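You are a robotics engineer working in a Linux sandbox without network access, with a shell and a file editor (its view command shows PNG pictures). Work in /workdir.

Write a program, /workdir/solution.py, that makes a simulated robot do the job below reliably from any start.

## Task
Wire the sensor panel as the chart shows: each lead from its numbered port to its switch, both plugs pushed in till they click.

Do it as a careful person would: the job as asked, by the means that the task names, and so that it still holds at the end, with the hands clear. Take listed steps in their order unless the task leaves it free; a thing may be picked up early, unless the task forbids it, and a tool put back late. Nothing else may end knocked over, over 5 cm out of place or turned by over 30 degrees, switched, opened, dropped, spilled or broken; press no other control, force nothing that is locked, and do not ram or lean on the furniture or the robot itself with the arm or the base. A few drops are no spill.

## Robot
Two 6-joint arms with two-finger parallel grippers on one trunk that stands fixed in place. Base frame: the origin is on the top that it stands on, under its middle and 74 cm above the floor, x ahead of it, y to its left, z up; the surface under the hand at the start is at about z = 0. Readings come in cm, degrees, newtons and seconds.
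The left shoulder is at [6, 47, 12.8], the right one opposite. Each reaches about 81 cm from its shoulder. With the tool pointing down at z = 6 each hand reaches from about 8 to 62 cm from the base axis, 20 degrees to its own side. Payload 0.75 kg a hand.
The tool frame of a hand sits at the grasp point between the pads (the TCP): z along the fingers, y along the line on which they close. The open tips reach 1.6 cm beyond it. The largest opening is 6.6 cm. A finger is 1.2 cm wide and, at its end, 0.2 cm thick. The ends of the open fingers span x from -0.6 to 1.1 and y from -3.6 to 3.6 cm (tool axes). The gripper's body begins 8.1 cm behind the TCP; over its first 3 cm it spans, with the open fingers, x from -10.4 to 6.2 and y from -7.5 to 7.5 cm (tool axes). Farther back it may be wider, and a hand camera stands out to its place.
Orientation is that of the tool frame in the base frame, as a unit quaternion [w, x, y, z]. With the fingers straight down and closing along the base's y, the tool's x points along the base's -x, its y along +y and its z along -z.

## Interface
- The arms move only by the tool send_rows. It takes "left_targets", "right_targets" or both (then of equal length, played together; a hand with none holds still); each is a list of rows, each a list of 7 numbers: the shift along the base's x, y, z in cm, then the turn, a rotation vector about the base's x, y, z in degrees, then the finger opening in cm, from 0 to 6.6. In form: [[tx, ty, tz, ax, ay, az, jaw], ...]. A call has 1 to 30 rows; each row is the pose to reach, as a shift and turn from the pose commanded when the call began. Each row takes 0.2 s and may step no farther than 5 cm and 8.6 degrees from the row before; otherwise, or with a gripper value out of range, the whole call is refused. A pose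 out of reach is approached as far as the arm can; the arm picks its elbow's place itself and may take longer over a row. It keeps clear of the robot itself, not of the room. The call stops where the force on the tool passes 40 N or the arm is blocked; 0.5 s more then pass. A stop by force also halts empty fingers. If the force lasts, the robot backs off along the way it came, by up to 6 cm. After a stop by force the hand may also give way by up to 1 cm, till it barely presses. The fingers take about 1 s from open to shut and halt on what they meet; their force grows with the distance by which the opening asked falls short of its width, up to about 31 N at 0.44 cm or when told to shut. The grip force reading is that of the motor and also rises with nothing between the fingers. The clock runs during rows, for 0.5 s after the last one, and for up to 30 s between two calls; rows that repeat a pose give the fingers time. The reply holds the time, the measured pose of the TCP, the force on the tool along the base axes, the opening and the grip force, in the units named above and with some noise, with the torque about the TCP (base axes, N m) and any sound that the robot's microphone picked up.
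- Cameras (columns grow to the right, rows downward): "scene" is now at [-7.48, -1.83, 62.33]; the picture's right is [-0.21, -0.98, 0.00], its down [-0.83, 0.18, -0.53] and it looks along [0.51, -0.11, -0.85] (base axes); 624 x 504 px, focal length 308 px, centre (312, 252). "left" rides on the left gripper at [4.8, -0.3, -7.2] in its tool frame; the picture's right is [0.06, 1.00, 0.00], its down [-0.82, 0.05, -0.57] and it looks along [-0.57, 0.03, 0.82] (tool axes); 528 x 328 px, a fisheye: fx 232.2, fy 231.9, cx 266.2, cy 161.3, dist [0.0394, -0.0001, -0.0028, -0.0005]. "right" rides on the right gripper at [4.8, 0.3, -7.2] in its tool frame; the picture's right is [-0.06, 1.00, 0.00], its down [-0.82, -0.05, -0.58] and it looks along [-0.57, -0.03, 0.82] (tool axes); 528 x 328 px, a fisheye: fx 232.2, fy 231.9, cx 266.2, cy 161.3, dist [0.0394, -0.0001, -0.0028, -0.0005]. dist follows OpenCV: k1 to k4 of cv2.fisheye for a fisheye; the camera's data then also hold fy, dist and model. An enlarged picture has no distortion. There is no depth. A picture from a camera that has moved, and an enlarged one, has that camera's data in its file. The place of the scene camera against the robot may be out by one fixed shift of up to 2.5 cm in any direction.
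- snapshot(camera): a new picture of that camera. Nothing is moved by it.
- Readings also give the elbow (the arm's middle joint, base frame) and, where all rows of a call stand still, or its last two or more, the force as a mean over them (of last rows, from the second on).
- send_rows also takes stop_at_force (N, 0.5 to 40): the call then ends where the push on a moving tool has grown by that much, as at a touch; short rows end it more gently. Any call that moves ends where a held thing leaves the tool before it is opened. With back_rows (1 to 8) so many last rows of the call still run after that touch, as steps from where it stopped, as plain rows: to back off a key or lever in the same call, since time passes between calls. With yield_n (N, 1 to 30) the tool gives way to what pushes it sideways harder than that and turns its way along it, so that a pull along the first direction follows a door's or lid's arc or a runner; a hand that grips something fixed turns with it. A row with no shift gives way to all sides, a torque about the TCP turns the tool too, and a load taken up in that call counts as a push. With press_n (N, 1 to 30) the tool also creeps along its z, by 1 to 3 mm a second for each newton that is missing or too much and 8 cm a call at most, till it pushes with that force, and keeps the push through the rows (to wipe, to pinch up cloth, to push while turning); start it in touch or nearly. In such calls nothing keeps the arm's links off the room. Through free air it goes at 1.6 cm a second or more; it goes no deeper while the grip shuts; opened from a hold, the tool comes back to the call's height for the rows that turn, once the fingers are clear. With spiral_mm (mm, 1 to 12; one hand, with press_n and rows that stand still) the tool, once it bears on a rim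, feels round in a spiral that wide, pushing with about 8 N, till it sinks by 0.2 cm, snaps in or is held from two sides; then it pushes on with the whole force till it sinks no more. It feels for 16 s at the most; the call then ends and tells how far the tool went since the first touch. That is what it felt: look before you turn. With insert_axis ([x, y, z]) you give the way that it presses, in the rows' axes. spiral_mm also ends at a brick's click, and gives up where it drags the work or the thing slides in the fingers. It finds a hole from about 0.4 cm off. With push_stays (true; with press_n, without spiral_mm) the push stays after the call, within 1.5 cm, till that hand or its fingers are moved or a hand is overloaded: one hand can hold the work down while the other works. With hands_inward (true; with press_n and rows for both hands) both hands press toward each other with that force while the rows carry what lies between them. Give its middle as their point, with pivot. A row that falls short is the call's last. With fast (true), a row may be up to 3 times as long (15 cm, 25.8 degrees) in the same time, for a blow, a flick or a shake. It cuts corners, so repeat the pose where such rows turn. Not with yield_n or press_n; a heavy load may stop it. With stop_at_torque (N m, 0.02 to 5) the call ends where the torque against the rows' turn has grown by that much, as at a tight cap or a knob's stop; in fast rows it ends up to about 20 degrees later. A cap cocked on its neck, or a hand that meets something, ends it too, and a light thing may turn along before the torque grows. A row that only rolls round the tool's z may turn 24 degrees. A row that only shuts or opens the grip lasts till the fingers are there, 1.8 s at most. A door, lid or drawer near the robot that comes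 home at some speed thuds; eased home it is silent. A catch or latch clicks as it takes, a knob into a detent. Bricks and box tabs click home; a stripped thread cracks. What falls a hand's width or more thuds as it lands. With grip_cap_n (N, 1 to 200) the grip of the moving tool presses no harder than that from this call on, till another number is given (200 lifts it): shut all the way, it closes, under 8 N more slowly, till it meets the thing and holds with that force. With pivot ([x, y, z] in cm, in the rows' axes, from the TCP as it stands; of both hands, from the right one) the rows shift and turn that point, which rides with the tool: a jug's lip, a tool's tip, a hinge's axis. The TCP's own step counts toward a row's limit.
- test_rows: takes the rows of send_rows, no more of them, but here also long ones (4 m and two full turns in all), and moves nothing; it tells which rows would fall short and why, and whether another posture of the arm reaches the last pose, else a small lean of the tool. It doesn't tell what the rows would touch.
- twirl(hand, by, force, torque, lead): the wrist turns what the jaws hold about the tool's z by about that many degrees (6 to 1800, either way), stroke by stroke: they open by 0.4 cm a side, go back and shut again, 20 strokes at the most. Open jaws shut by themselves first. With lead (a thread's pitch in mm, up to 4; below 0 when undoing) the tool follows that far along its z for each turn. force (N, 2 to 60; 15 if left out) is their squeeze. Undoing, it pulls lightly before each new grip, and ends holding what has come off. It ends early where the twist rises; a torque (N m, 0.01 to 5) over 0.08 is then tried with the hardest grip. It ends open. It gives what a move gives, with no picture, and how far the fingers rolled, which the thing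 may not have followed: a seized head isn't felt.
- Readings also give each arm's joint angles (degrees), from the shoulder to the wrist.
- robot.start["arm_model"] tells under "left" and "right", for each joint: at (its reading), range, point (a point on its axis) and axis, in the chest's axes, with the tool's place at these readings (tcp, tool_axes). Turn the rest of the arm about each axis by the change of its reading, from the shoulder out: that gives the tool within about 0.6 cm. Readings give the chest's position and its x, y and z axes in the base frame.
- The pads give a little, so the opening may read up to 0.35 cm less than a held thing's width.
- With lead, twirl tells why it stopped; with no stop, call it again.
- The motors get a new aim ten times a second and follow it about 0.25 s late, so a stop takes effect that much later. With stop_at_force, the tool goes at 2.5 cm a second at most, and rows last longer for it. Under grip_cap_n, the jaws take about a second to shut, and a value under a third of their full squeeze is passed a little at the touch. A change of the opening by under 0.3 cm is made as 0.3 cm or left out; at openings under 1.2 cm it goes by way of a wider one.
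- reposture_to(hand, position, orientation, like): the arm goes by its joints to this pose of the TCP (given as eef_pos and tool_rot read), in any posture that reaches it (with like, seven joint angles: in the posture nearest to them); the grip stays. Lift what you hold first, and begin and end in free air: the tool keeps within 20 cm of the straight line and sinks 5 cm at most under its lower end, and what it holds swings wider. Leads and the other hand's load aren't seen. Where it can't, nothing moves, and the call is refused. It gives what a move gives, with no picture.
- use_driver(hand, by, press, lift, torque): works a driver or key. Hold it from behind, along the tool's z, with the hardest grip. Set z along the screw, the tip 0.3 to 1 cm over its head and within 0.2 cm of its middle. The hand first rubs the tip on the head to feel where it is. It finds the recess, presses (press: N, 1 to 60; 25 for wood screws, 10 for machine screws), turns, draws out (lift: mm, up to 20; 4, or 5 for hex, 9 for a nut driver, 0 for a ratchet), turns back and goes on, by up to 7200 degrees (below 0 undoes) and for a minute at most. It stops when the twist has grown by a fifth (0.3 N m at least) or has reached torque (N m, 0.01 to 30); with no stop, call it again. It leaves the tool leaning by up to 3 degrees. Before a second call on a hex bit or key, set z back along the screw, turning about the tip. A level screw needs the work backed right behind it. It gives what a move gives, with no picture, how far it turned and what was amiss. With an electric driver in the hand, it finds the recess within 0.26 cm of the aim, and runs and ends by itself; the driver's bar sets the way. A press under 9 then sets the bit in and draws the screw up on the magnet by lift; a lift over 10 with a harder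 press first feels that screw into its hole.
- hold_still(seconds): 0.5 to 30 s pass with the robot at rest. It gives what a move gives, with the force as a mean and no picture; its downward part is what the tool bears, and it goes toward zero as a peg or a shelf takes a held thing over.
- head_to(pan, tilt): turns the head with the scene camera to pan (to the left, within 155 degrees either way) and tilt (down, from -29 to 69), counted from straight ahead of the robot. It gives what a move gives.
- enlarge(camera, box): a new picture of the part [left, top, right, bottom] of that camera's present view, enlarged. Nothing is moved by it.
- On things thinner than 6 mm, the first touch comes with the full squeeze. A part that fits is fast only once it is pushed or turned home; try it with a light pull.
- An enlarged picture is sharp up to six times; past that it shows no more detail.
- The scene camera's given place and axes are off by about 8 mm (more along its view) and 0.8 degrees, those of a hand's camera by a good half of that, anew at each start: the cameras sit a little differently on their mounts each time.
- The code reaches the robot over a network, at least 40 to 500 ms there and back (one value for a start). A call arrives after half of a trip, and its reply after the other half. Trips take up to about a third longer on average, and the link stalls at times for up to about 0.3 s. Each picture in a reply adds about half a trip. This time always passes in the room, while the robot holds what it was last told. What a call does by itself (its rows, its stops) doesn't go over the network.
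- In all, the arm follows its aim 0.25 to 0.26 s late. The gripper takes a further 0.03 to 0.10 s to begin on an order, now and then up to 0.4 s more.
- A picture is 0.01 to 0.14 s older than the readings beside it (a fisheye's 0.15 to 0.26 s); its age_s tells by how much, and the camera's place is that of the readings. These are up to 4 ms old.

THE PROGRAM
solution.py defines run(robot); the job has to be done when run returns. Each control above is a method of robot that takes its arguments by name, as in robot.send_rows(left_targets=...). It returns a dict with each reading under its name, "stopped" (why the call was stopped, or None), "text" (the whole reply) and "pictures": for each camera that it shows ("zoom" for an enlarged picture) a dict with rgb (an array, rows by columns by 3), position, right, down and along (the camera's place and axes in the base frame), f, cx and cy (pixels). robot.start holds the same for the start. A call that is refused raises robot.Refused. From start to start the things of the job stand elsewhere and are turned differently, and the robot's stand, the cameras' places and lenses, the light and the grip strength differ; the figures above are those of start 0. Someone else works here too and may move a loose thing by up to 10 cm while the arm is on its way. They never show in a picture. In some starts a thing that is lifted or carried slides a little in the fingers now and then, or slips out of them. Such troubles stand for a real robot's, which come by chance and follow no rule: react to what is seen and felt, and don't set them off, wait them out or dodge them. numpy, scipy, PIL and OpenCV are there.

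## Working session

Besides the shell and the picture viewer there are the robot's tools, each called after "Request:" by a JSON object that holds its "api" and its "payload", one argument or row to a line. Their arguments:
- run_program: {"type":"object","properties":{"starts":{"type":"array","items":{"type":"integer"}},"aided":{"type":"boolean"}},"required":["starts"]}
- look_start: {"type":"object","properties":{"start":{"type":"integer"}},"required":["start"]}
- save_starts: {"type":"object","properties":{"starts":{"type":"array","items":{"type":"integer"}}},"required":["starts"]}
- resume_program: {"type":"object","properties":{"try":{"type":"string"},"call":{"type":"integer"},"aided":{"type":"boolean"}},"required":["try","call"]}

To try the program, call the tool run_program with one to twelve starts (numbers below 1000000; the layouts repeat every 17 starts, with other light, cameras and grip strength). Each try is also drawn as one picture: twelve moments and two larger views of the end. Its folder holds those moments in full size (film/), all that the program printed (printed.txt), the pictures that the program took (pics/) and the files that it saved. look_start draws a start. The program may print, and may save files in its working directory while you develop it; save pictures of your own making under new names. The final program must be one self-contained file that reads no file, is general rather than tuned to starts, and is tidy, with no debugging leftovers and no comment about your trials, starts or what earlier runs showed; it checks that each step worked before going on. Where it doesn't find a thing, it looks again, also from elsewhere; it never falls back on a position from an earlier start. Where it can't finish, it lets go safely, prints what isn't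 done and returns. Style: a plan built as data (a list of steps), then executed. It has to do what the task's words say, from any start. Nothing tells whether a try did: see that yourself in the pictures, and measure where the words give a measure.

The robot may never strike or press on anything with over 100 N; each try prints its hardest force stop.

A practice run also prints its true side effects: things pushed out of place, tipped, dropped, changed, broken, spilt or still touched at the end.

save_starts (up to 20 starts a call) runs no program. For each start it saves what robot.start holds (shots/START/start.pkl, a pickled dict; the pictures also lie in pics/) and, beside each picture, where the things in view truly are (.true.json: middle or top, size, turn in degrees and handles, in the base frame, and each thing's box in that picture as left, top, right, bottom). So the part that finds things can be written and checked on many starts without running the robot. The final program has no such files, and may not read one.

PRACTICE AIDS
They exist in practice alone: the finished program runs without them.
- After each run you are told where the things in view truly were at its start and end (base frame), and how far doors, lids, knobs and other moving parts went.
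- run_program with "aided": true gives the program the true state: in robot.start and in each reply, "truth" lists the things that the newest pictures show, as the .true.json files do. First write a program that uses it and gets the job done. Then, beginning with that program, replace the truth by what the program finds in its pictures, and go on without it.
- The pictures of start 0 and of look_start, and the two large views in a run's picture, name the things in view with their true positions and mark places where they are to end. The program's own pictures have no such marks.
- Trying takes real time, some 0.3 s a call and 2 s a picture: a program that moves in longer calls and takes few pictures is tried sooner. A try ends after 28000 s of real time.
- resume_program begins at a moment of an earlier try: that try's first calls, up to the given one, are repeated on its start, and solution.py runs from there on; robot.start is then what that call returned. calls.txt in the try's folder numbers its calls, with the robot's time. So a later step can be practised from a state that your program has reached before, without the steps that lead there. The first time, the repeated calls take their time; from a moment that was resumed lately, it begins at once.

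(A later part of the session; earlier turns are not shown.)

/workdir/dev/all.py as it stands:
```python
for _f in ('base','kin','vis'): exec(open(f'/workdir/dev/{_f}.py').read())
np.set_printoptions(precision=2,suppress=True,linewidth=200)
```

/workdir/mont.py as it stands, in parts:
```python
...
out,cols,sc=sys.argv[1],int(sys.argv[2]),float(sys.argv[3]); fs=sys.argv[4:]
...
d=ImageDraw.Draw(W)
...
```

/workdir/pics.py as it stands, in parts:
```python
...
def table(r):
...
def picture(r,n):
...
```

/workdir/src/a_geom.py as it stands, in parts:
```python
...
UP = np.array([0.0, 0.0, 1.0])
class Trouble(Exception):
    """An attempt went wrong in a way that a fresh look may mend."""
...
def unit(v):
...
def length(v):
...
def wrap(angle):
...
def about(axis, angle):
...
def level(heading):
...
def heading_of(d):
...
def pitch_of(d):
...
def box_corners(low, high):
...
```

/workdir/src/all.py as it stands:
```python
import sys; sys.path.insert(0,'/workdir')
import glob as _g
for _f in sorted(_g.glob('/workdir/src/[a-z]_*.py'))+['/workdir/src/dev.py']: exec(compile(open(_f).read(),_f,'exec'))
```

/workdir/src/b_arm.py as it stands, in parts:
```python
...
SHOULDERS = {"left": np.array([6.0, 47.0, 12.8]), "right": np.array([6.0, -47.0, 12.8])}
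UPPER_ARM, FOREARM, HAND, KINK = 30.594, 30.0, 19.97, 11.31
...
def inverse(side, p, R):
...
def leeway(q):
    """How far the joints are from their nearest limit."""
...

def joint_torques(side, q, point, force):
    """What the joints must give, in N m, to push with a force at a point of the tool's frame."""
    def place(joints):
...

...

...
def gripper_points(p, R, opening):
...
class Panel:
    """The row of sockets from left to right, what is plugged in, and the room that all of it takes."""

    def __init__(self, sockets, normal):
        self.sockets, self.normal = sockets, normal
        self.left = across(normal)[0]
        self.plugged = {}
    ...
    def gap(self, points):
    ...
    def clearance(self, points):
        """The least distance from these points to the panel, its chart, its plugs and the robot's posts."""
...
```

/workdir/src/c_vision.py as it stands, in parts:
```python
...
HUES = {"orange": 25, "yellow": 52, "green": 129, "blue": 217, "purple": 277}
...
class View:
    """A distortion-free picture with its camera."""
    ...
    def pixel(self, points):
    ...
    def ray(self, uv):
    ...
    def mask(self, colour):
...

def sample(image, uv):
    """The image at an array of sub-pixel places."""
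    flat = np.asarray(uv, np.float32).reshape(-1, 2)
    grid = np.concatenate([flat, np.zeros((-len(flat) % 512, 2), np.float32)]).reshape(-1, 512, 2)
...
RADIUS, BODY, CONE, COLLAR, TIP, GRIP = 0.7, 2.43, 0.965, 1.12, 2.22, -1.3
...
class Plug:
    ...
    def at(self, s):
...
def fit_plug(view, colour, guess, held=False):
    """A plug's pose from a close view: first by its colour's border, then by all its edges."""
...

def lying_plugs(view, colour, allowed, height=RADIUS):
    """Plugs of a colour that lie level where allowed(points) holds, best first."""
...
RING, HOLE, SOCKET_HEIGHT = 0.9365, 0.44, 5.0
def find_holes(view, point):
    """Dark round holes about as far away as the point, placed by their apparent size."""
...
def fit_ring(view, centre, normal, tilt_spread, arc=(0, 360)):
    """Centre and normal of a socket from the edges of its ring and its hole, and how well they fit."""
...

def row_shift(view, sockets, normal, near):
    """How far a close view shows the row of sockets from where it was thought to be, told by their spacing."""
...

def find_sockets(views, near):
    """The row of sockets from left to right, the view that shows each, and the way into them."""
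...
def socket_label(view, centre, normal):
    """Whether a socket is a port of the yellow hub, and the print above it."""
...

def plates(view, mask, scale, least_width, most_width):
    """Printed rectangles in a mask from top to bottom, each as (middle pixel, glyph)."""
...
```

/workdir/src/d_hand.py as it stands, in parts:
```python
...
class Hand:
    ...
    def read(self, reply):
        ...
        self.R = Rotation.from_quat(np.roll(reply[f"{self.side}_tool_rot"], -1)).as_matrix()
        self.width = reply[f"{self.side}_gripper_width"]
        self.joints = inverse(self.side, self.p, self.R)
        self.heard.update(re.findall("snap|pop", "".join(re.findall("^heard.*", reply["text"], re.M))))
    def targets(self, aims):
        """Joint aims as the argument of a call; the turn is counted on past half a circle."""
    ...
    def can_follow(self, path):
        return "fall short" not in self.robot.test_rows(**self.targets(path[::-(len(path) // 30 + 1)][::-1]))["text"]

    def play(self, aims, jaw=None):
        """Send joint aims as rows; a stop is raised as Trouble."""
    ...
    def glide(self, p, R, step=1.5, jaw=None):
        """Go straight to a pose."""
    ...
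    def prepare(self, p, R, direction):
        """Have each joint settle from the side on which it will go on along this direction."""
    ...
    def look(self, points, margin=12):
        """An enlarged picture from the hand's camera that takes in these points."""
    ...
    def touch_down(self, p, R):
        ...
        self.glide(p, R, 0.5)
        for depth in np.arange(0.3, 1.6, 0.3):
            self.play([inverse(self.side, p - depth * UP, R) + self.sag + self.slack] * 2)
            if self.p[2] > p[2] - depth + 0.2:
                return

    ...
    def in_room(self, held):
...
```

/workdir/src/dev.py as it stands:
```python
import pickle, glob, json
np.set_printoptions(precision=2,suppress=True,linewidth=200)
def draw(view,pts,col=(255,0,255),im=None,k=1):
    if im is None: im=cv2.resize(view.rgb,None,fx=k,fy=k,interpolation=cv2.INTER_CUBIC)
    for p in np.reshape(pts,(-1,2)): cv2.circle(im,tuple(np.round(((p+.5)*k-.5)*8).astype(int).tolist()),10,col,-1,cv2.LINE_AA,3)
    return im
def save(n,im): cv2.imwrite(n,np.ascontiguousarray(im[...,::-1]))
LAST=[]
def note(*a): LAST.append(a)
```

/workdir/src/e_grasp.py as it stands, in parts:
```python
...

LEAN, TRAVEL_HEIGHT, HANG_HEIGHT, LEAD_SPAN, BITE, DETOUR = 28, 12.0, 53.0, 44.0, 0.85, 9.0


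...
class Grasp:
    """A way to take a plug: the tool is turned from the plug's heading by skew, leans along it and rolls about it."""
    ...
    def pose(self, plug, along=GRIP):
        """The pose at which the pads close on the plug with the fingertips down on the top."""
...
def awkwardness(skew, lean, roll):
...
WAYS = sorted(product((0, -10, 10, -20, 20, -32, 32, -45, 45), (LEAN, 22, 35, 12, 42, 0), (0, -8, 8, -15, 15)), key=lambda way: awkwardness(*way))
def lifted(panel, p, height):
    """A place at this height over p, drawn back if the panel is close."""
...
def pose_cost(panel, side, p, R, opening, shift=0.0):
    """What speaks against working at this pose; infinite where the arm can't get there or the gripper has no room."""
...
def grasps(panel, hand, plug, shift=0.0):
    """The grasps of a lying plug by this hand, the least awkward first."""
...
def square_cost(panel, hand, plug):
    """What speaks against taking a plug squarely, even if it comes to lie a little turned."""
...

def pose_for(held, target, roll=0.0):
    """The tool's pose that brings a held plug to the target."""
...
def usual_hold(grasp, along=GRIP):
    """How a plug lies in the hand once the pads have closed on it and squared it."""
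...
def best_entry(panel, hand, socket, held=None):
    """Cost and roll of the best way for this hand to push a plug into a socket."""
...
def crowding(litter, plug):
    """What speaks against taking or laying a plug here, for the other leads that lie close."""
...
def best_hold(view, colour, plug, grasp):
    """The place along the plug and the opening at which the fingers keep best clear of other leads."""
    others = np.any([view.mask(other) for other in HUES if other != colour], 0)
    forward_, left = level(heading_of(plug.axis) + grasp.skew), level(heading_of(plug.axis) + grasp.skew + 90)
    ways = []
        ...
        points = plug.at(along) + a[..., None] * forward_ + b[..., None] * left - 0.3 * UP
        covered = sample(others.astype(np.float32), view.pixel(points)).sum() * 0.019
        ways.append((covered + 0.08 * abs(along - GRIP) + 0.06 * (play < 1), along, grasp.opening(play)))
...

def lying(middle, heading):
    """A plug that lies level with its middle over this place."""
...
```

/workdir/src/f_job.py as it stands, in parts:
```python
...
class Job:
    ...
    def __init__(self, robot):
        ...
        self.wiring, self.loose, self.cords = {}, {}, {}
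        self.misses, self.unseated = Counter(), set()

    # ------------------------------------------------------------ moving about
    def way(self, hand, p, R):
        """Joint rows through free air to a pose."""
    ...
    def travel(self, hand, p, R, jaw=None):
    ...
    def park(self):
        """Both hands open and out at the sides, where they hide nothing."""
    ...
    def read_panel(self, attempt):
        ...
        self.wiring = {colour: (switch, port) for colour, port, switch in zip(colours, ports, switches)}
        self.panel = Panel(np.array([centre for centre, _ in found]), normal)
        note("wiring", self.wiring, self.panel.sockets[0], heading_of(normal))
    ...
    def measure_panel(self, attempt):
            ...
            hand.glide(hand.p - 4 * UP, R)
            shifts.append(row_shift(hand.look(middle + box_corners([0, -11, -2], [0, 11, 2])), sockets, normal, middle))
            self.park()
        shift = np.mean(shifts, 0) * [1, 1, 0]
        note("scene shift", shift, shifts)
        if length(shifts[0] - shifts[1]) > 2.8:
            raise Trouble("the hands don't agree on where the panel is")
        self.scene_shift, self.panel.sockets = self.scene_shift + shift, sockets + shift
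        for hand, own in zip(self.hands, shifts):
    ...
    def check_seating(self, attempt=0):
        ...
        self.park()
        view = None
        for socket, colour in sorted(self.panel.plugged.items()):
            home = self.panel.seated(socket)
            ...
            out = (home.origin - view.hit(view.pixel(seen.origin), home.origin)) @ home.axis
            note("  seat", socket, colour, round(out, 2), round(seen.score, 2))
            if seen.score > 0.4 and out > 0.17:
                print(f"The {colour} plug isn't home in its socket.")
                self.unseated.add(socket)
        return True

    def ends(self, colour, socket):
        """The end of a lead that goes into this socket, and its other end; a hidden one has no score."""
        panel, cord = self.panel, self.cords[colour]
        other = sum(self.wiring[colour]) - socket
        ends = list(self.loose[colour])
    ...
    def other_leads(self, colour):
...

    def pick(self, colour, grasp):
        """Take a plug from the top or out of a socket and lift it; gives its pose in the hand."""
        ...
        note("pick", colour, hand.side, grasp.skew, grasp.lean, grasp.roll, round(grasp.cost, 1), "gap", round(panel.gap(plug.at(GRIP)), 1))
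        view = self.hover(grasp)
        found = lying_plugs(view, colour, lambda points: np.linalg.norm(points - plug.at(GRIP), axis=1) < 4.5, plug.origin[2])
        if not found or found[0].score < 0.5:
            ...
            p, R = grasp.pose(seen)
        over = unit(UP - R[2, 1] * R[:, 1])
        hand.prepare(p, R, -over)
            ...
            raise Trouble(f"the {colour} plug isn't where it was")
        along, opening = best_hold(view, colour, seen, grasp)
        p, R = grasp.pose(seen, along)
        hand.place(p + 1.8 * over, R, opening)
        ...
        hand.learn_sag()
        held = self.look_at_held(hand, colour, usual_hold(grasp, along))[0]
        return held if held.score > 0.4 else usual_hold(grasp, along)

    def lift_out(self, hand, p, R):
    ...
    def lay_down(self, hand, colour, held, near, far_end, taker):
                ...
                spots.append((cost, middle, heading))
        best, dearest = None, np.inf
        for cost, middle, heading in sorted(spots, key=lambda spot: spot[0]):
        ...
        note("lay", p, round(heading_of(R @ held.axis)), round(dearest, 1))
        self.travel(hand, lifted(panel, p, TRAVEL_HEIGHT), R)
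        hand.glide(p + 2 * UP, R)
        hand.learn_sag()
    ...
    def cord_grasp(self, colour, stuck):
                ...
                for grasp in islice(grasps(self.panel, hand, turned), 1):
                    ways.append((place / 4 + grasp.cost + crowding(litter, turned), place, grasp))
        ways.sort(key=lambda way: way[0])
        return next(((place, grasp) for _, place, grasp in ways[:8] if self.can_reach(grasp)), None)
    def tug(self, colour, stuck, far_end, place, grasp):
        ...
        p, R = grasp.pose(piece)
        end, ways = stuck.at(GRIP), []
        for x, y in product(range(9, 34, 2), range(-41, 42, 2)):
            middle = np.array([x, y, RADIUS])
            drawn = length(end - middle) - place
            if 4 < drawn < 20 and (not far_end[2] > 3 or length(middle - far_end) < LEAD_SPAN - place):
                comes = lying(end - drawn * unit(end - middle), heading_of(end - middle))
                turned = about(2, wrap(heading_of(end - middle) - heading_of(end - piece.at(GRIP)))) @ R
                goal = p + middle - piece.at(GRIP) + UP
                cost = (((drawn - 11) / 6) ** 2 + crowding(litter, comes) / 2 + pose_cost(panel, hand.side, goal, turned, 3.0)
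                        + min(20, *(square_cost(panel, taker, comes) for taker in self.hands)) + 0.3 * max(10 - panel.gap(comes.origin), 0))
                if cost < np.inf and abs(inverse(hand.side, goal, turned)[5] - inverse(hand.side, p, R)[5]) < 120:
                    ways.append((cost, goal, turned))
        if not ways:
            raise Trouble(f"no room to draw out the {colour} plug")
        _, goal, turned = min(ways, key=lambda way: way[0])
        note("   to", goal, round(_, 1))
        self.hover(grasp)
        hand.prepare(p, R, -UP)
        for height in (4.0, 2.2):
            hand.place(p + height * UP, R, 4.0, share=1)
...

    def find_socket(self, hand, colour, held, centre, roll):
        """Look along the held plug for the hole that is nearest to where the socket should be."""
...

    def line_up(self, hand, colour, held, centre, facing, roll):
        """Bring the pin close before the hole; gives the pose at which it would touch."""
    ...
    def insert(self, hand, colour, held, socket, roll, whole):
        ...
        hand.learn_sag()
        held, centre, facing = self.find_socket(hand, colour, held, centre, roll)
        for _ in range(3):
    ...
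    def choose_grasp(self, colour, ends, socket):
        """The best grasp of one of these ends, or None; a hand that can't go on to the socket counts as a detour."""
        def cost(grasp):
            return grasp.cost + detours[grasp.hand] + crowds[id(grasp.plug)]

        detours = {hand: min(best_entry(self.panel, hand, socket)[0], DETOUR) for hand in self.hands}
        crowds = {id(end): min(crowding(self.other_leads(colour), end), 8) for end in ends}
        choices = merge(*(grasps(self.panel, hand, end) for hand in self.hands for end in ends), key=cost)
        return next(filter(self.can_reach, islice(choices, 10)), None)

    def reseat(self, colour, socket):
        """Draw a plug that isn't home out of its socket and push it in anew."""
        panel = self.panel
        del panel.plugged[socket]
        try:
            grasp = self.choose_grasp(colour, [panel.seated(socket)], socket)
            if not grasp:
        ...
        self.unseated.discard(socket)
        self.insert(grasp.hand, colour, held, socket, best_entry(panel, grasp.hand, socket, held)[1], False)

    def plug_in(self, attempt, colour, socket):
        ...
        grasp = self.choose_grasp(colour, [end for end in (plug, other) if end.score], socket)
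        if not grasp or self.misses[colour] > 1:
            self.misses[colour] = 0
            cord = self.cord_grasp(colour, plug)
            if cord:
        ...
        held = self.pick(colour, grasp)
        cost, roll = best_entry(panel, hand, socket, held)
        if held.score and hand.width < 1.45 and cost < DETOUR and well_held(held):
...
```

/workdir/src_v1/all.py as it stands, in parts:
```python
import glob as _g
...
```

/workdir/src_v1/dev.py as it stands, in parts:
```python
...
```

```bash
cd /workdir && grep -h "pop" runs/025_start8/log.txt | cut -c1-100; grep "seat " runs/025_start8/log.txt | awk '{printf "%s %s:%s  ", $1,$3,$5} END{print ""}' | fold -w 200; cat > dev/t_cov.py <<'E'
import sys,re,glob; sys.path.insert(0,'/workdir')
exec(open('/workdir/src/all.py').read())
import pics
def note(*a): pass
def cov(view,colour,plug):
    others=np.any([view.mask(o) for o in HUES if o!=colour],0).astype(np.float32)
    return sample(others,view.pixel(plug.at(np.linspace(-2.6,1.4,41))))
for run in sorted(glob.glob('/workdir/runs/02[0345]_*')):
    r=run.split('/')[-1]; L=open(run+'/log.txt').read().split('\n'); out=[]
    sh={s:np.array(re.findall(r'calibrate %s \[([-\d. ]+)\]'%s,'\n'.join(L))[-1].split(),float) for s in ('left','right')}
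    col=None
    for l in L:
        m=re.match(r'\[(\d+)\] pick (\w+) (\w+)',l)
        if m: col,side,first=m[2],m[3],True
        m=re.match(r'\[(\d+)\]    seen \[([-\d. ]+)\] (-?\d+) (-?\d+) [\d.]+$',l); m2=re.match(r'\[(\d+)\]    held \[([-\d. ]+)\] \[([-\d. ]+)\]',l)
        if m or (m2 and first):
            pic=pics.picture(r,int((m or m2)[1])); v=View(pic)
            if m: g=Plug(np.array(m[2].split(),float),level(int(m[3])))
            else:
                first=False
                c=v.position+v.ray(v.size/2)*10.3; a=v.axes[:,1]; g=Plug(c+0.5*a,a)
            p=fit_plug(v,col,g,held=not m); c=cov(v,col,p)
            out.append(f"{c.sum():.0f}"+(f"[{(m or m2)[1]}{'' if m else 'h'} s{p.score:.1f}]" if c.sum()>.5 else ''))
    print(r,' '.join(out))
E
python3 dev/t_cov.py
```

```text
[892]    ** ['heard: pop']
[622] 0:0.15  [622] 1:0.12  [622] 2:0.11  [623] 3:0.07  [623] 4:-0.04  [623] 5:0.16  [623] 6:0.06  [624] 7:-0.03  [624] 8:0.14  [792] 0:0.16  [792] 1:0.13  [793] 2:0.11  [793] 3:0.09  [793] 4:-0.06  [
793] 5:0.17  [794] 6:0.08  [794] 7:0.06  [794] 8:0.15  [921] 0:0.16  [921] 1:0.12  [922] 2:0.1  [922] 3:0.09  [922] 4:-0.04  [922] 5:0.08  [923] 6:0.08  [923] 7:0.05  [923] 8:0.15  [924] 9:-0.0  [925]
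 0:0.16  [925] 1:0.13  [926] 2:0.11  [926] 3:0.09  [926] 4:-0.04  [926] 5:0.08  [927] 6:0.07  [927] 7:0.05  [927] 8:0.15  [928] 9:-0.0  
020_start0 0 0 0 0 0 0 0 1[185h s0.1] 0 0 0 7[284h s0.2] 7[299 s0.7] 3[337 s0.7] 0 0 0 0 0 0 0 0 0 0 0 0 0
023_start0 0 0 0 3[73h s0.2] 0 0 0 0 0 0 0 0 0 0 0 8[311h s0.2] 0 0 0 0
024_start1 0 0 16[49h s0.2] 0 2[98h s0.2] 0 0 0 0 0 0 0 0 0 0 0 0 0 6[352h s0.2] 1[370 s0.8] 9[375h s0.2] 0 0 0 0 0 0 0 0 0 0 0 0
024_start2 0 0 0 0 0 0 0 0 0 0 0 0 0 6[251h s0.2] 0 0 0 0 0 0 0 0
024_start3 0 0 0 0 0 0 0 0 0 0 0 0 0 0 0 6[322h s0.2] 0 0 0 0 0 0
024_start4 0 0 0 0 0 0 0 0 0 0 0 0 0 0 0 0 0 0 0 0 0 0 0 0 0 0
025_start10 0 0 0 0 0 0 0 0 0 0 0 0 0 0 0 2[308h s0.2] 0 0 5[380 s0.8] 0
025_start5 
025_start6 0 0 0 0 0 0 0 0 0 0 0 0 0 0 0 0 0 0 0 0
025_start7 0 0 0 0 0 0 0 0 0 0 0 0 0 0 0 0 0 0 0 0 0 0 0 0
025_start8 0 0 0 0 0 0 0 0 0 0 0 0 0 2[217h s0.2] 0 0 0 0 0 0 0 0 9[388 s0.6] 0 0 0 0 0 0 0 0 0 0 0 0 0 0 0 0 0 0 0 5[873 s0.8] 5[888 s0.8] 16[894h s0.2]
025_start9 0 0 0 0 0 0 0 5[155h s0.2] 0 0 0 4[252h s0.2] 0 1[292h s0.2] 0 0 0 0 0 0
```

```bash
cd /workdir && python3 - <<'E'
import pics,shutil,subprocess
fs=[]
for r,ns in (('025_start10',(380,385)),('025_start8',(388,393)),('024_start1',(370,375)),('024_start3',(388,)),('020_start0',(299,337,342))):
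    T=pics.table(r)
    for n in ns:
        f=f'/workdir/v/{r[4:]}_{n}.png'; shutil.copy(T[max(k for k in T if k<=n)],f); fs.append(f)
subprocess.run(['python3','mont.py','v/a.png','5','0.5']+fs)
E
```

```text
(no output)
```

View /workdir/v/a.png

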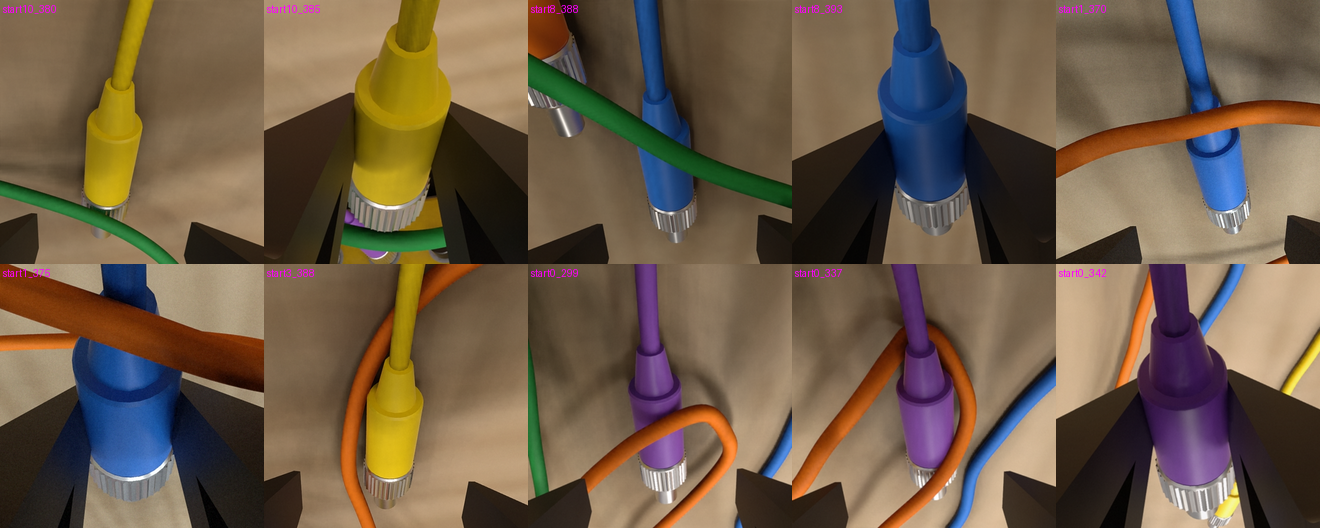

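```bash
cd /workdir && grep -h "pop" runs/020_start0/log.txt | cut -c1-160; cat runs/020_start0/printed.txt | head -20; cat src/a_geom.py
```

```text
[288]    ** ["right joints allow a turn about the tool's z of: [260.0, -80.0]", 'heard: pop']
[594]    ** ["right joints allow a turn about the tool's z of: [90.0, -250.0]", 'heard: pop']
measure_panel: the sockets aren't where they were expected
The orange plug has come out of its socket.
plug_in: the fingers missed the purple plug
plug_in: stopped in row 1 (left hand): the held thing left the tool; the commanded pose is now the measured one
plug_in: stopped in row 3 (left hand): the held thing left the tool; the commanded pose is now the measured one
The blue plug has come out of its socket.
Not done: the orange lead isn't in socket 2 from the left.
Not done: the blue lead isn't in socket 7 from the left.
"""Wire the sensor panel as its chart shows.

The head camera reads the chart and finds sockets and plugs; each hand's own
camera then guides the grasp and the way into the socket. Lengths are in cm,
angles in degrees, forces in N.
"""
import re
from collections import Counter
from dataclasses import dataclass
from heapq import merge
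from itertools import islice, product

import cv2
import numpy as np
from scipy import ndimage
from scipy.optimize import least_squares, linear_sum_assignment
from scipy.sparse.csgraph import dijkstra
from scipy.spatial.distance import cdist
from scipy.spatial.transform import Rotation

UP = np.array([0.0, 0.0, 1.0])


class Trouble(Exception):
    """An attempt went wrong in a way that a fresh look may mend."""


# ---------------------------------------------------------------- geometry

def unit(v):
    v = np.asarray(v, float)
    return v / np.linalg.norm(v, axis=-1, keepdims=True)


def length(v):
    return float(np.linalg.norm(v))


def wrap(angle):
    return (angle + 180) % 360 - 180


def turn(vector):
    return Rotation.from_rotvec(np.asarray(vector, float), degrees=True).as_matrix()


def turn_vector(R):
    return Rotation.from_matrix(R).as_rotvec(degrees=True)


def about(axis, angle):
    c, s = np.cos(np.radians(angle)), np.sin(np.radians(angle))
    i, j = (axis + 1) % 3, (axis + 2) % 3
    R = np.eye(3)
    R[i, i], R[i, j], R[j, i], R[j, j] = c, -s, s, c
    return R


def level(heading):
    a = np.radians(heading)
    return np.stack([np.cos(a), np.sin(a), 0 * a], -1)


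def heading_of(d):
    return float(np.degrees(np.arctan2(d[1], d[0])))


def pitch_of(d):
    return float(np.degrees(np.arcsin(d[2])))


def across(d):
    """The level direction to the left of d, and the one above it."""
    left = unit(np.cross(UP, d))
    return left, np.cross(d, left)


def aligning(a, b):
    """The shortest turn that takes direction a to direction b."""
    axis = np.cross(a, b)
    return turn(axis * np.degrees(np.arctan2(length(axis), a @ b)) / max(length(axis), 1e-9))


def tool(heading, lean, roll=0.0):
    """Fingers down, leaning toward the heading and rolled about it."""
    return about(2, heading) @ about(0, roll) @ about(1, 180 - lean)


def box_corners(low, high):
    return np.array(list(product(*zip(low, high))), float)
```

```bash
cd /workdir && cp -r src src_v2 && sed -n 275,292p src/f_job.py && python3 - <<'E'
import re
def sub(path, old, new):
    s=open(path).read(); assert s.count(old)==1,(path,s.count(old),old[:60]); open(path,'w').write(s.replace(old,new))
def between(path, a, b, new):
    s=open(path).read(); i=s.index(a); j=s.index(b,i); open(path,'w').write(s[:i]+new+s[j:])
V,A,H,G,J=('src/'+n for n in ('c_vision.py','b_arm.py','d_hand.py','e_grasp.py','f_job.py'))

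# vision
between(V,'def row_shift(','def find_sockets(','')
sub(V,'''

def sample(image, uv):''','''
    def other_colours(self, colour):
        return np.any([self.mask(other) for other in HUES if other != colour], 0).astype(np.float32)


def sample(image, uv):''')
sub(V,'''def lying_plugs(view''','''def crossed(view, colour, plug, back, front):
    """Whether another lead lies over this stretch of a plug."""
    return sample(view.other_colours(colour), view.pixel(plug.at(np.arange(back, front, 0.1)))).sum() > 2.5


def lying_plugs(view''')
sub(V,'''def plates(view''','''def sockets_in(view, near, normal, labels):
    """The sockets in a close view as (centre, normal, index of its label or None)."""
    found = []
    for hole in find_holes(view, near):
        centre, facing, score = fit_ring(view, hole, normal, 5)
        if score > 0.45 and abs(centre[2] - SOCKET_HEIGHT) < 2:
            try:
                port, forms = socket_label(view, centre, normal)
                likeness = [(forms @ label.T).max() * (kind == port) for kind, label in labels]
            except Trouble:
                likeness = [0]
            note("   socket", centre - near, int(np.argmax(likeness)), float(max(likeness)))
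            found.append((centre, facing, np.argmax(likeness) if max(likeness) > 0.9 else None))
    return found


def plates(view''')

# arm
sub(A,'''    def __init__(self, sockets, normal):
        self.sockets, self.normal = sockets, normal
''','''    def __init__(self, sockets, normal, labels):
        self.sockets, self.normal, self.labels = sockets, normal, labels
''')
sub(A,'''def joint_torques(''','''def cramp(side, p, R):
    """How much too close the wrist comes to its own shoulder's axis to work with ease."""
    return max(22 - length((p - HAND * R[:, 2] - SHOULDERS[side])[:2]), 0)


def joint_torques(''')

# hand
sub(H,'''        self.width = reply[f"{self.side}_gripper_width"]
''','''        self.width, self.force = reply[f"{self.side}_gripper_width"], reply[f"{self.side}_force"]
''')
sub(H,'''        return "fall short" not in self.robot.test_rows(**self.targets(path[::-(len(path) // 30 + 1)][::-1]))["text"]
''','''        aims = [q + self.sag for q in path[::-(len(path) // 30 + 1)][::-1]]
        return "fall short" not in self.robot.test_rows(**self.targets(aims))["text"]
''')
sub(H,'''        for depth in np.arange(0.3, 1.6, 0.3):
            self.play([inverse(self.side, p - depth * UP, R) + self.sag + self.slack] * 2)
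            if self.p[2] > p[2] - depth + 0.2:
''','''        most = max(self.force[2] + 6, 24)
        for depth in np.arange(0.2, 1.7, 0.2):
            self.play([inverse(self.side, p - depth * UP, R) + self.sag + self.slack] * 2)
            note("   touch", depth, self.p[2] - p[2] + depth, self.force[2], most)
            if self.p[2] > p[2] - depth + 0.2 or self.force[2] > most:
''')

# grasp
sub(G,'''    others = np.any([view.mask(other) for other in HUES if other != colour], 0)
''','''    others = view.other_colours(colour)
''')
sub(G,'sample(others.astype(np.float32), view','sample(others, view')
sub(G,'''def pose_for(''','''def grasp_cost(panel, hand, plug):
    """What speaks against taking a plug that may come to lie about here, by the best of a few grasps."""
    ways = [Grasp(hand, *way) for way in WAYS[:30:3]]
    costs = sorted(awkwardness(way.skew, way.lean, way.roll) + pose_cost(panel, hand.side, *way.pose(plug), 3.0) for way in ways)
    return np.minimum(costs[:4], 15).mean() + max(26 - length((plug.origin - SHOULDERS[hand.side])[:2]), 0)


def pose_for(''')
sub(G,'''LEAN, TRAVEL_HEIGHT, HANG_HEIGHT, LEAD_SPAN, BITE, DETOUR = 28, 12.0, 53.0, 44.0, 0.85, 9.0
''','''LEAN, TRAVEL_HEIGHT, HANG_HEIGHT, LEAD_SPAN, BITE = 28, 12.0, 53.0, 44.0, 0.85
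DETOUR, FAIR = 9.0, 6.5  # Costs: of passing a lead to the other hand, and of the worst grasp that is tried without a tug.
''')

# job
sub(J,'''        self.misses, self.unseated = Counter(), set()
''','''        self.daring, self.tugs, self.unseated = Counter(), Counter(), set()
''')
sub(J,'Panel(np.array([centre for centre, _ in found]), normal)','Panel(np.array([centre for centre, _ in found]), normal, labels)')
sub(J,'''            shifts.append(row_shift(hand.look(middle + box_corners([0, -11, -2], [0, 11, 2])), sockets, normal, middle))
            self.park()
''','''            view = hand.look(middle + box_corners([0, -11, -2], [0, 11, 2]))
            offsets = [centre - sockets[k] for centre, _, k in sockets_in(view, middle, normal, self.panel.labels) if k is not None]
            if not offsets or length(np.median(offsets, 0)) > 7:
                raise Trouble(f"the {hand.side} hand doesn't see the sockets")
            shifts.append(np.median(offsets, 0))
            self.park()
''')
sub(J,'''        if length(shifts[0] - shifts[1]) > 2.8:
            raise Trouble("the hands don't agree on where the panel is")
''','')
sub(J,'''        view = None
        for socket, colour''','''        view, outs = None, {}
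        for socket, colour''')
between(J,'''            note("  seat"''','''    def ends(''','''            note("  seat", socket, colour, round(out, 2), round(seen.score, 2))
            if seen.score > 0.4:
                outs[socket] = out
        for socket, out in outs.items():
            if out - np.median([0, *outs.values()]) > 0.15:
                print(f"The {self.panel.plugged[socket]} plug isn't home in its socket.")
                self.unseated.add(socket)
        return True

''')
between(J,'''    def pick(self''','''        over = unit(UP''','''    def pick(self, colour, grasp, wary=False):
        """Take a plug from the top or out of a socket and lift it; gives its pose in the hand. If wary, a crossed one is left."""
        def possible(other):
            p, R = other.pose(seen)
            q = inverse(hand.side, p, R)
            return leeway(q) > 0 and panel.clearance(gripper_points(p - shift, R, other.opening())) > 0.3 and hand.can_follow([q])

        hand, plug, panel = grasp.hand, grasp.plug, self.panel
        note("pick", colour, hand.side, grasp.skew, grasp.lean, grasp.roll, round(grasp.cost, 1), "gap", round(panel.gap(plug.at(GRIP)), 1))
        view = self.hover(grasp)
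        found = lying_plugs(view, colour, lambda points: np.linalg.norm(points - plug.at(GRIP), axis=1) < 4.5, plug.origin[2])
        if not found or found[0].score < 0.5:
            raise Trouble(f"the {colour} plug isn't where it was")
        seen = fit_plug(view, colour, found[0])
        shift = (seen.at(GRIP) - plug.at(GRIP)) * [1, 1, 0]
        note("   seen", seen.origin, round(heading_of(seen.axis)), round(pitch_of(seen.axis)), round(found[0].score, 2), round(seen.score, 2), "shift", shift)
        if length(shift) > 4 or level(heading_of(seen.axis)) @ plug.axis < 0.9:
            raise Trouble(f"the {colour} plug has moved")
        if not possible(grasp):
            alike = (other for other in grasps(panel, hand, seen, shift) if abs(other.skew - grasp.skew) < 35)
            grasp = next(filter(possible, islice(alike, 10)), None)
            if grasp is None:
                raise Trouble(f"the {colour} plug is out of reach")
            note("   regrasp", grasp.skew, grasp.lean, grasp.roll)
        p, R = grasp.pose(seen)
''')
sub(J,'''        along, opening = best_hold(view, colour, seen, grasp)
''','''        if wary and crossed(view, colour, seen, -3.4, 0.3):
            raise Trouble(f"another lead lies across the {colour} plug")
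        along, opening = best_hold(view, colour, seen, grasp)
''')
sub(J,'''        held = self.look_at_held(hand, colour, usual_hold(grasp, along))[0]
        return held if held.score > 0.4 else usual_hold(grasp, along)
''','''        held, view = self.look_at_held(hand, colour, usual_hold(grasp, along))
        if held.score < 0.4:
            held = usual_hold(grasp, along)
        if crossed(view, colour, hand.in_room(held), -2.4, 0.5):
            raise Trouble(f"another lead came up with the {colour} plug")
        return held
''')
sub(J,'''                    ways.append((place / 4 + grasp.cost + crowding(litter, turned), place, grasp))
''','''                    cost = abs(place - 7 - self.tugs[colour] % 3 * 5) / 4 + cramp(hand.side, *grasp.pose(turned)) / 2
                    ways.append((cost + grasp.cost + crowding(litter, turned), place, grasp))
''')
between(J,'''        end, ways = stuck.at(GRIP), []''','''        self.hover(grasp)
        hand.prepare(p, R, -UP)''','''        end, ways = stuck.at(GRIP), []
        for x, y in product(range(9, 34, 2), range(-41, 42, 2)):
            middle = np.array([x, y, RADIUS])
            drawn = length(end - middle) - place
            if 4 < drawn < 24 and (not far_end[2] > 3 or length(middle - far_end) < LEAD_SPAN - place):
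                comes = lying(end - drawn * unit(end - middle), heading_of(end - middle))
                turned = about(2, wrap(heading_of(end - middle) - heading_of(end - piece.at(GRIP)))) @ R
                cost = ((drawn - 11) / 6) ** 2 + crowding(litter, comes) + 0.3 * max(10 - panel.gap(comes.origin), 0)
                ways.append((cost, p + middle - piece.at(GRIP) + UP, turned, comes))

        def further(goal, turned, comes):
            if abs(inverse(hand.side, goal, turned)[5] - inverse(hand.side, p, R)[5]) > 120:
                return np.inf
            cost = pose_cost(panel, hand.side, goal, turned, 3.0)
            return cost if cost == np.inf else cost + min(grasp_cost(panel, taker, comes) for taker in self.hands)

        goal, turned, _ = cheapest(ways, further, f"no room to draw out the {colour} plug")
        note("   to", goal, _.at(GRIP), round(heading_of(_.axis)))
''')
sub(G,'''def lying(middle''','''def cheapest(ways, further, trouble):
    """Of ways given as (cost, *details), the details of the cheapest once further(*details) is added to its cost."""
    best, least = None, np.inf
    for cost, *details in sorted(ways, key=lambda way: way[0]):
        if cost >= least:
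            break
        cost += further(*details)
        if cost < least:
            best, least = details, cost
    if best is None:
        raise Trouble(trouble)
    note("   cheapest", least)
    return best


def lying(middle''')
between(J,'''        best, dearest = None, np.inf''','''        self.travel(hand, lifted(panel, p, TRAVEL_HEIGHT), R)
        hand.glide(p + 2 * UP''','''
        def further(middle, heading):
            spot = lying(middle, heading)
            cost = pose_cost(panel, hand.side, *pose_for(held, spot), 3.0)
            return cost if cost == np.inf else cost + crowding(litter, spot) + square_cost(panel, taker, spot)

        p, R = pose_for(held, lying(*cheapest(spots, further, f"no place to lay the {colour} plug")))
        note("lay", p, round(heading_of(R @ held.axis)))
''')
between(J,'''    def find_socket(''','''    def line_up(''','''    def find_socket(self, hand, colour, held, socket, roll):
        """Look along the held plug for the socket, told by its label or else by its place."""
        panel, normal = self.panel, self.panel.normal
        centre = panel.sockets[socket] + hand.panel_shift
        spacing = np.sort(np.linalg.norm(panel.sockets - panel.sockets[socket], axis=1))[1]
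        for aside in (0, -1.2, 1.2, -2.2, 2.2):
            p, R = pose_for(held, Plug(centre - (TIP + 4) * normal - 0.9 * UP + aside * panel.left, normal), roll)
            hand.prepare(p, R, normal)
            hand.place(p, R, share=1)
            held, view = self.look_at_held(hand, colour, held, [centre + 4.3 * UP])
            for seen, facing, label in sockets_in(view, centre, normal, panel.labels):
                near = np.all(np.abs((seen - centre) @ np.c_[normal, panel.left, UP]) < [3, 0.45 * spacing, 2])
                if label == socket or (label is None and near):
                    return held, seen, facing
                if label is not None:
                    centre = seen + panel.sockets[socket] - panel.sockets[label]
        raise Trouble("the socket isn't where it was expected")

''')
sub(J,'self.find_socket(hand, colour, held, centre, roll)','self.find_socket(hand, colour, held, socket, roll)')
between(J,'''        def cost(grasp):
            return grasp.cost + detours''','''    def reseat(''','''        detours = {hand: min(best_entry(self.panel, hand, socket)[0], DETOUR) for hand in self.hands}
        crowds = {id(end): min(crowding(self.other_leads(colour), end), 8) for end in ends}
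        choices = merge(*(grasps(self.panel, hand, end) for hand in self.hands for end in ends),
                        key=lambda grasp: grasp.cost + detours[grasp.hand] + crowds[id(grasp.plug)])
        grasp = next(filter(self.can_reach, islice(choices, 10)), None)
        if grasp:
            note("   crowd", crowds[id(grasp.plug)], "detour", detours[grasp.hand])
            grasp.cost += crowds[id(grasp.plug)]
        return grasp

''')
between(J,'''        if not grasp or self.misses''','''        cost, roll = best_entry(panel, hand, socket, held)''','''        if not grasp or grasp.cost > FAIR + self.daring[colour]:
            if grasp and grasp.plug is other:
                plug, other = other, plug
            cord = self.cord_grasp(colour, plug)
            self.daring[colour] = max(self.daring[colour], 0) + 5
            self.tugs[colour] += 1
            if cord:
                self.tug(colour, plug, other.at(GRIP), *cord)
                return False
        if not grasp:
            raise Trouble(f"the {colour} lead can't be taken where it lies")
        hand, taker = grasp.hand, min(self.hands, key=lambda hand: best_entry(panel, hand, socket))
        wary, self.daring[colour] = self.daring[colour] <= 0, min(self.daring[colour], 0) - 4
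        held = self.pick(colour, grasp, wary)
        self.daring[colour] = self.tugs[colour] = 0
''')
sub(J,'''            self.misses[colour] = 0
            self.insert(''','''            self.insert(''')
E
sed -n '/def lift_out/,/def cord_grasp/p' src/f_job.py; python3 build.py
```

```text
        hand.sweep(self.way(hand, top, turned))
        spin = turn_vector(R @ turned.T)
        hand.sweep([inverse(hand.side, top + (p - top) * [np.sin(a), np.sin(a), 1 - np.cos(a)], turn(spin * a * 2 / np.pi) @ turned)
                    for a in np.linspace(0, np.pi / 2, 21)[1:]])

    def lay_down(self, hand, colour, held, near, far_end, taker):
        """Lay the held plug on a free spot near a given pose, where the taker can grasp it squarely."""
        panel, litter = self.panel, self.other_leads(colour)
        spots = []
        for gap, y, heading in product(range(11, 28, 2), range(-39, 40, 3), range(-135, 136, 15)):
            middle = np.array([panel.sockets[:, 0].mean() - gap, y, RADIUS])
            span = (middle - far_end.at(-4)) * [1, 1, 0]
            if length(span) < LEAD_SPAN - 3 and middle[0] > 11:
                bend = abs(wrap(heading - heading_of(span)))
                cost = length(middle - near.at(GRIP)) / 8 + (wrap(heading - heading_of(near.axis)) / 90) ** 2 + (bend / 90) ** 2
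                spots.append((cost, middle, heading))
        best, dearest = None, np.inf
        for cost, middle, heading in sorted(spots, key=lambda spot: spot[0]):
    def lift_out(self, hand, p, R):
        """Lift the whole lead clear of the others, then lay it over them on the way down to a pose."""
        shoulder = SHOULDERS[hand.side]
        up = np.array([min(hand.p[0], 24), hand.p[1], 26])
        if leeway(inverse(hand.side, up, hand.R)) > 0 and hand.can_follow([inverse(hand.side, up, hand.R)]):
            hand.glide(up, hand.R, 2)
        span = np.array([18, p[1] - 30 * np.sign(shoulder[1]), 0]) - shoulder * [1, 1, 0]
        top = shoulder * [1, 1, 0] + np.clip(length(span), 38, 57) * unit(span) + HANG_HEIGHT * UP
        turned = tool(heading_of(span), 86)
        hand.sweep(self.way(hand, top, turned))
        spin = turn_vector(R @ turned.T)
        hand.sweep([inverse(hand.side, top + (p - top) * [np.sin(a), np.sin(a), 1 - np.cos(a)], turn(spin * a * 2 / np.pi) @ turned)
                    for a in np.linspace(0, np.pi / 2, 21)[1:]])

    def lay_down(self, hand, colour, held, near, far_end, taker):
        """Lay the held plug on a free spot near a given pose, where the taker can grasp it squarely."""
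        panel, litter = self.panel, self.other_leads(colour)
        spots = []
        for gap, y, heading in product(range(11, 28, 2), range(-39, 40, 3), range(-135, 136, 15)):
            middle = np.array([panel.sockets[:, 0].mean() - gap, y, RADIUS])
            span = (middle - far_end.at(-4)) * [1, 1, 0]
            if length(span) < LEAD_SPAN - 3 and middle[0] > 11:
                bend = abs(wrap(heading - heading_of(span)))
                cost = length(middle - near.at(GRIP)) / 8 + (wrap(heading - heading_of(near.axis)) / 90) ** 2 + (bend / 90) ** 2
                spots.append((cost, middle, heading))

        def further(middle, heading):
            spot = lying(middle, heading)
            cost = pose_cost(panel, hand.side, *pose_for(held, spot), 3.0)
            return cost if cost == np.inf else cost + crowding(litter, spot) + square_cost(panel, taker, spot)

        p, R = pose_for(held, lying(*cheapest(spots, further, f"no place to lay the {colour} plug")))
        note("lay", p, round(heading_of(R @ held.axis)))
        self.travel(hand, lifted(panel, p, TRAVEL_HEIGHT), R)
        hand.glide(p + 2 * UP, R)
        hand.learn_sag()
        hand.glide(p + 0.3 * UP, R, 0.6)
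        hand.set_jaw(2.8)
        self.rise(hand)

    def cord_grasp(self, colour, stuck):
```

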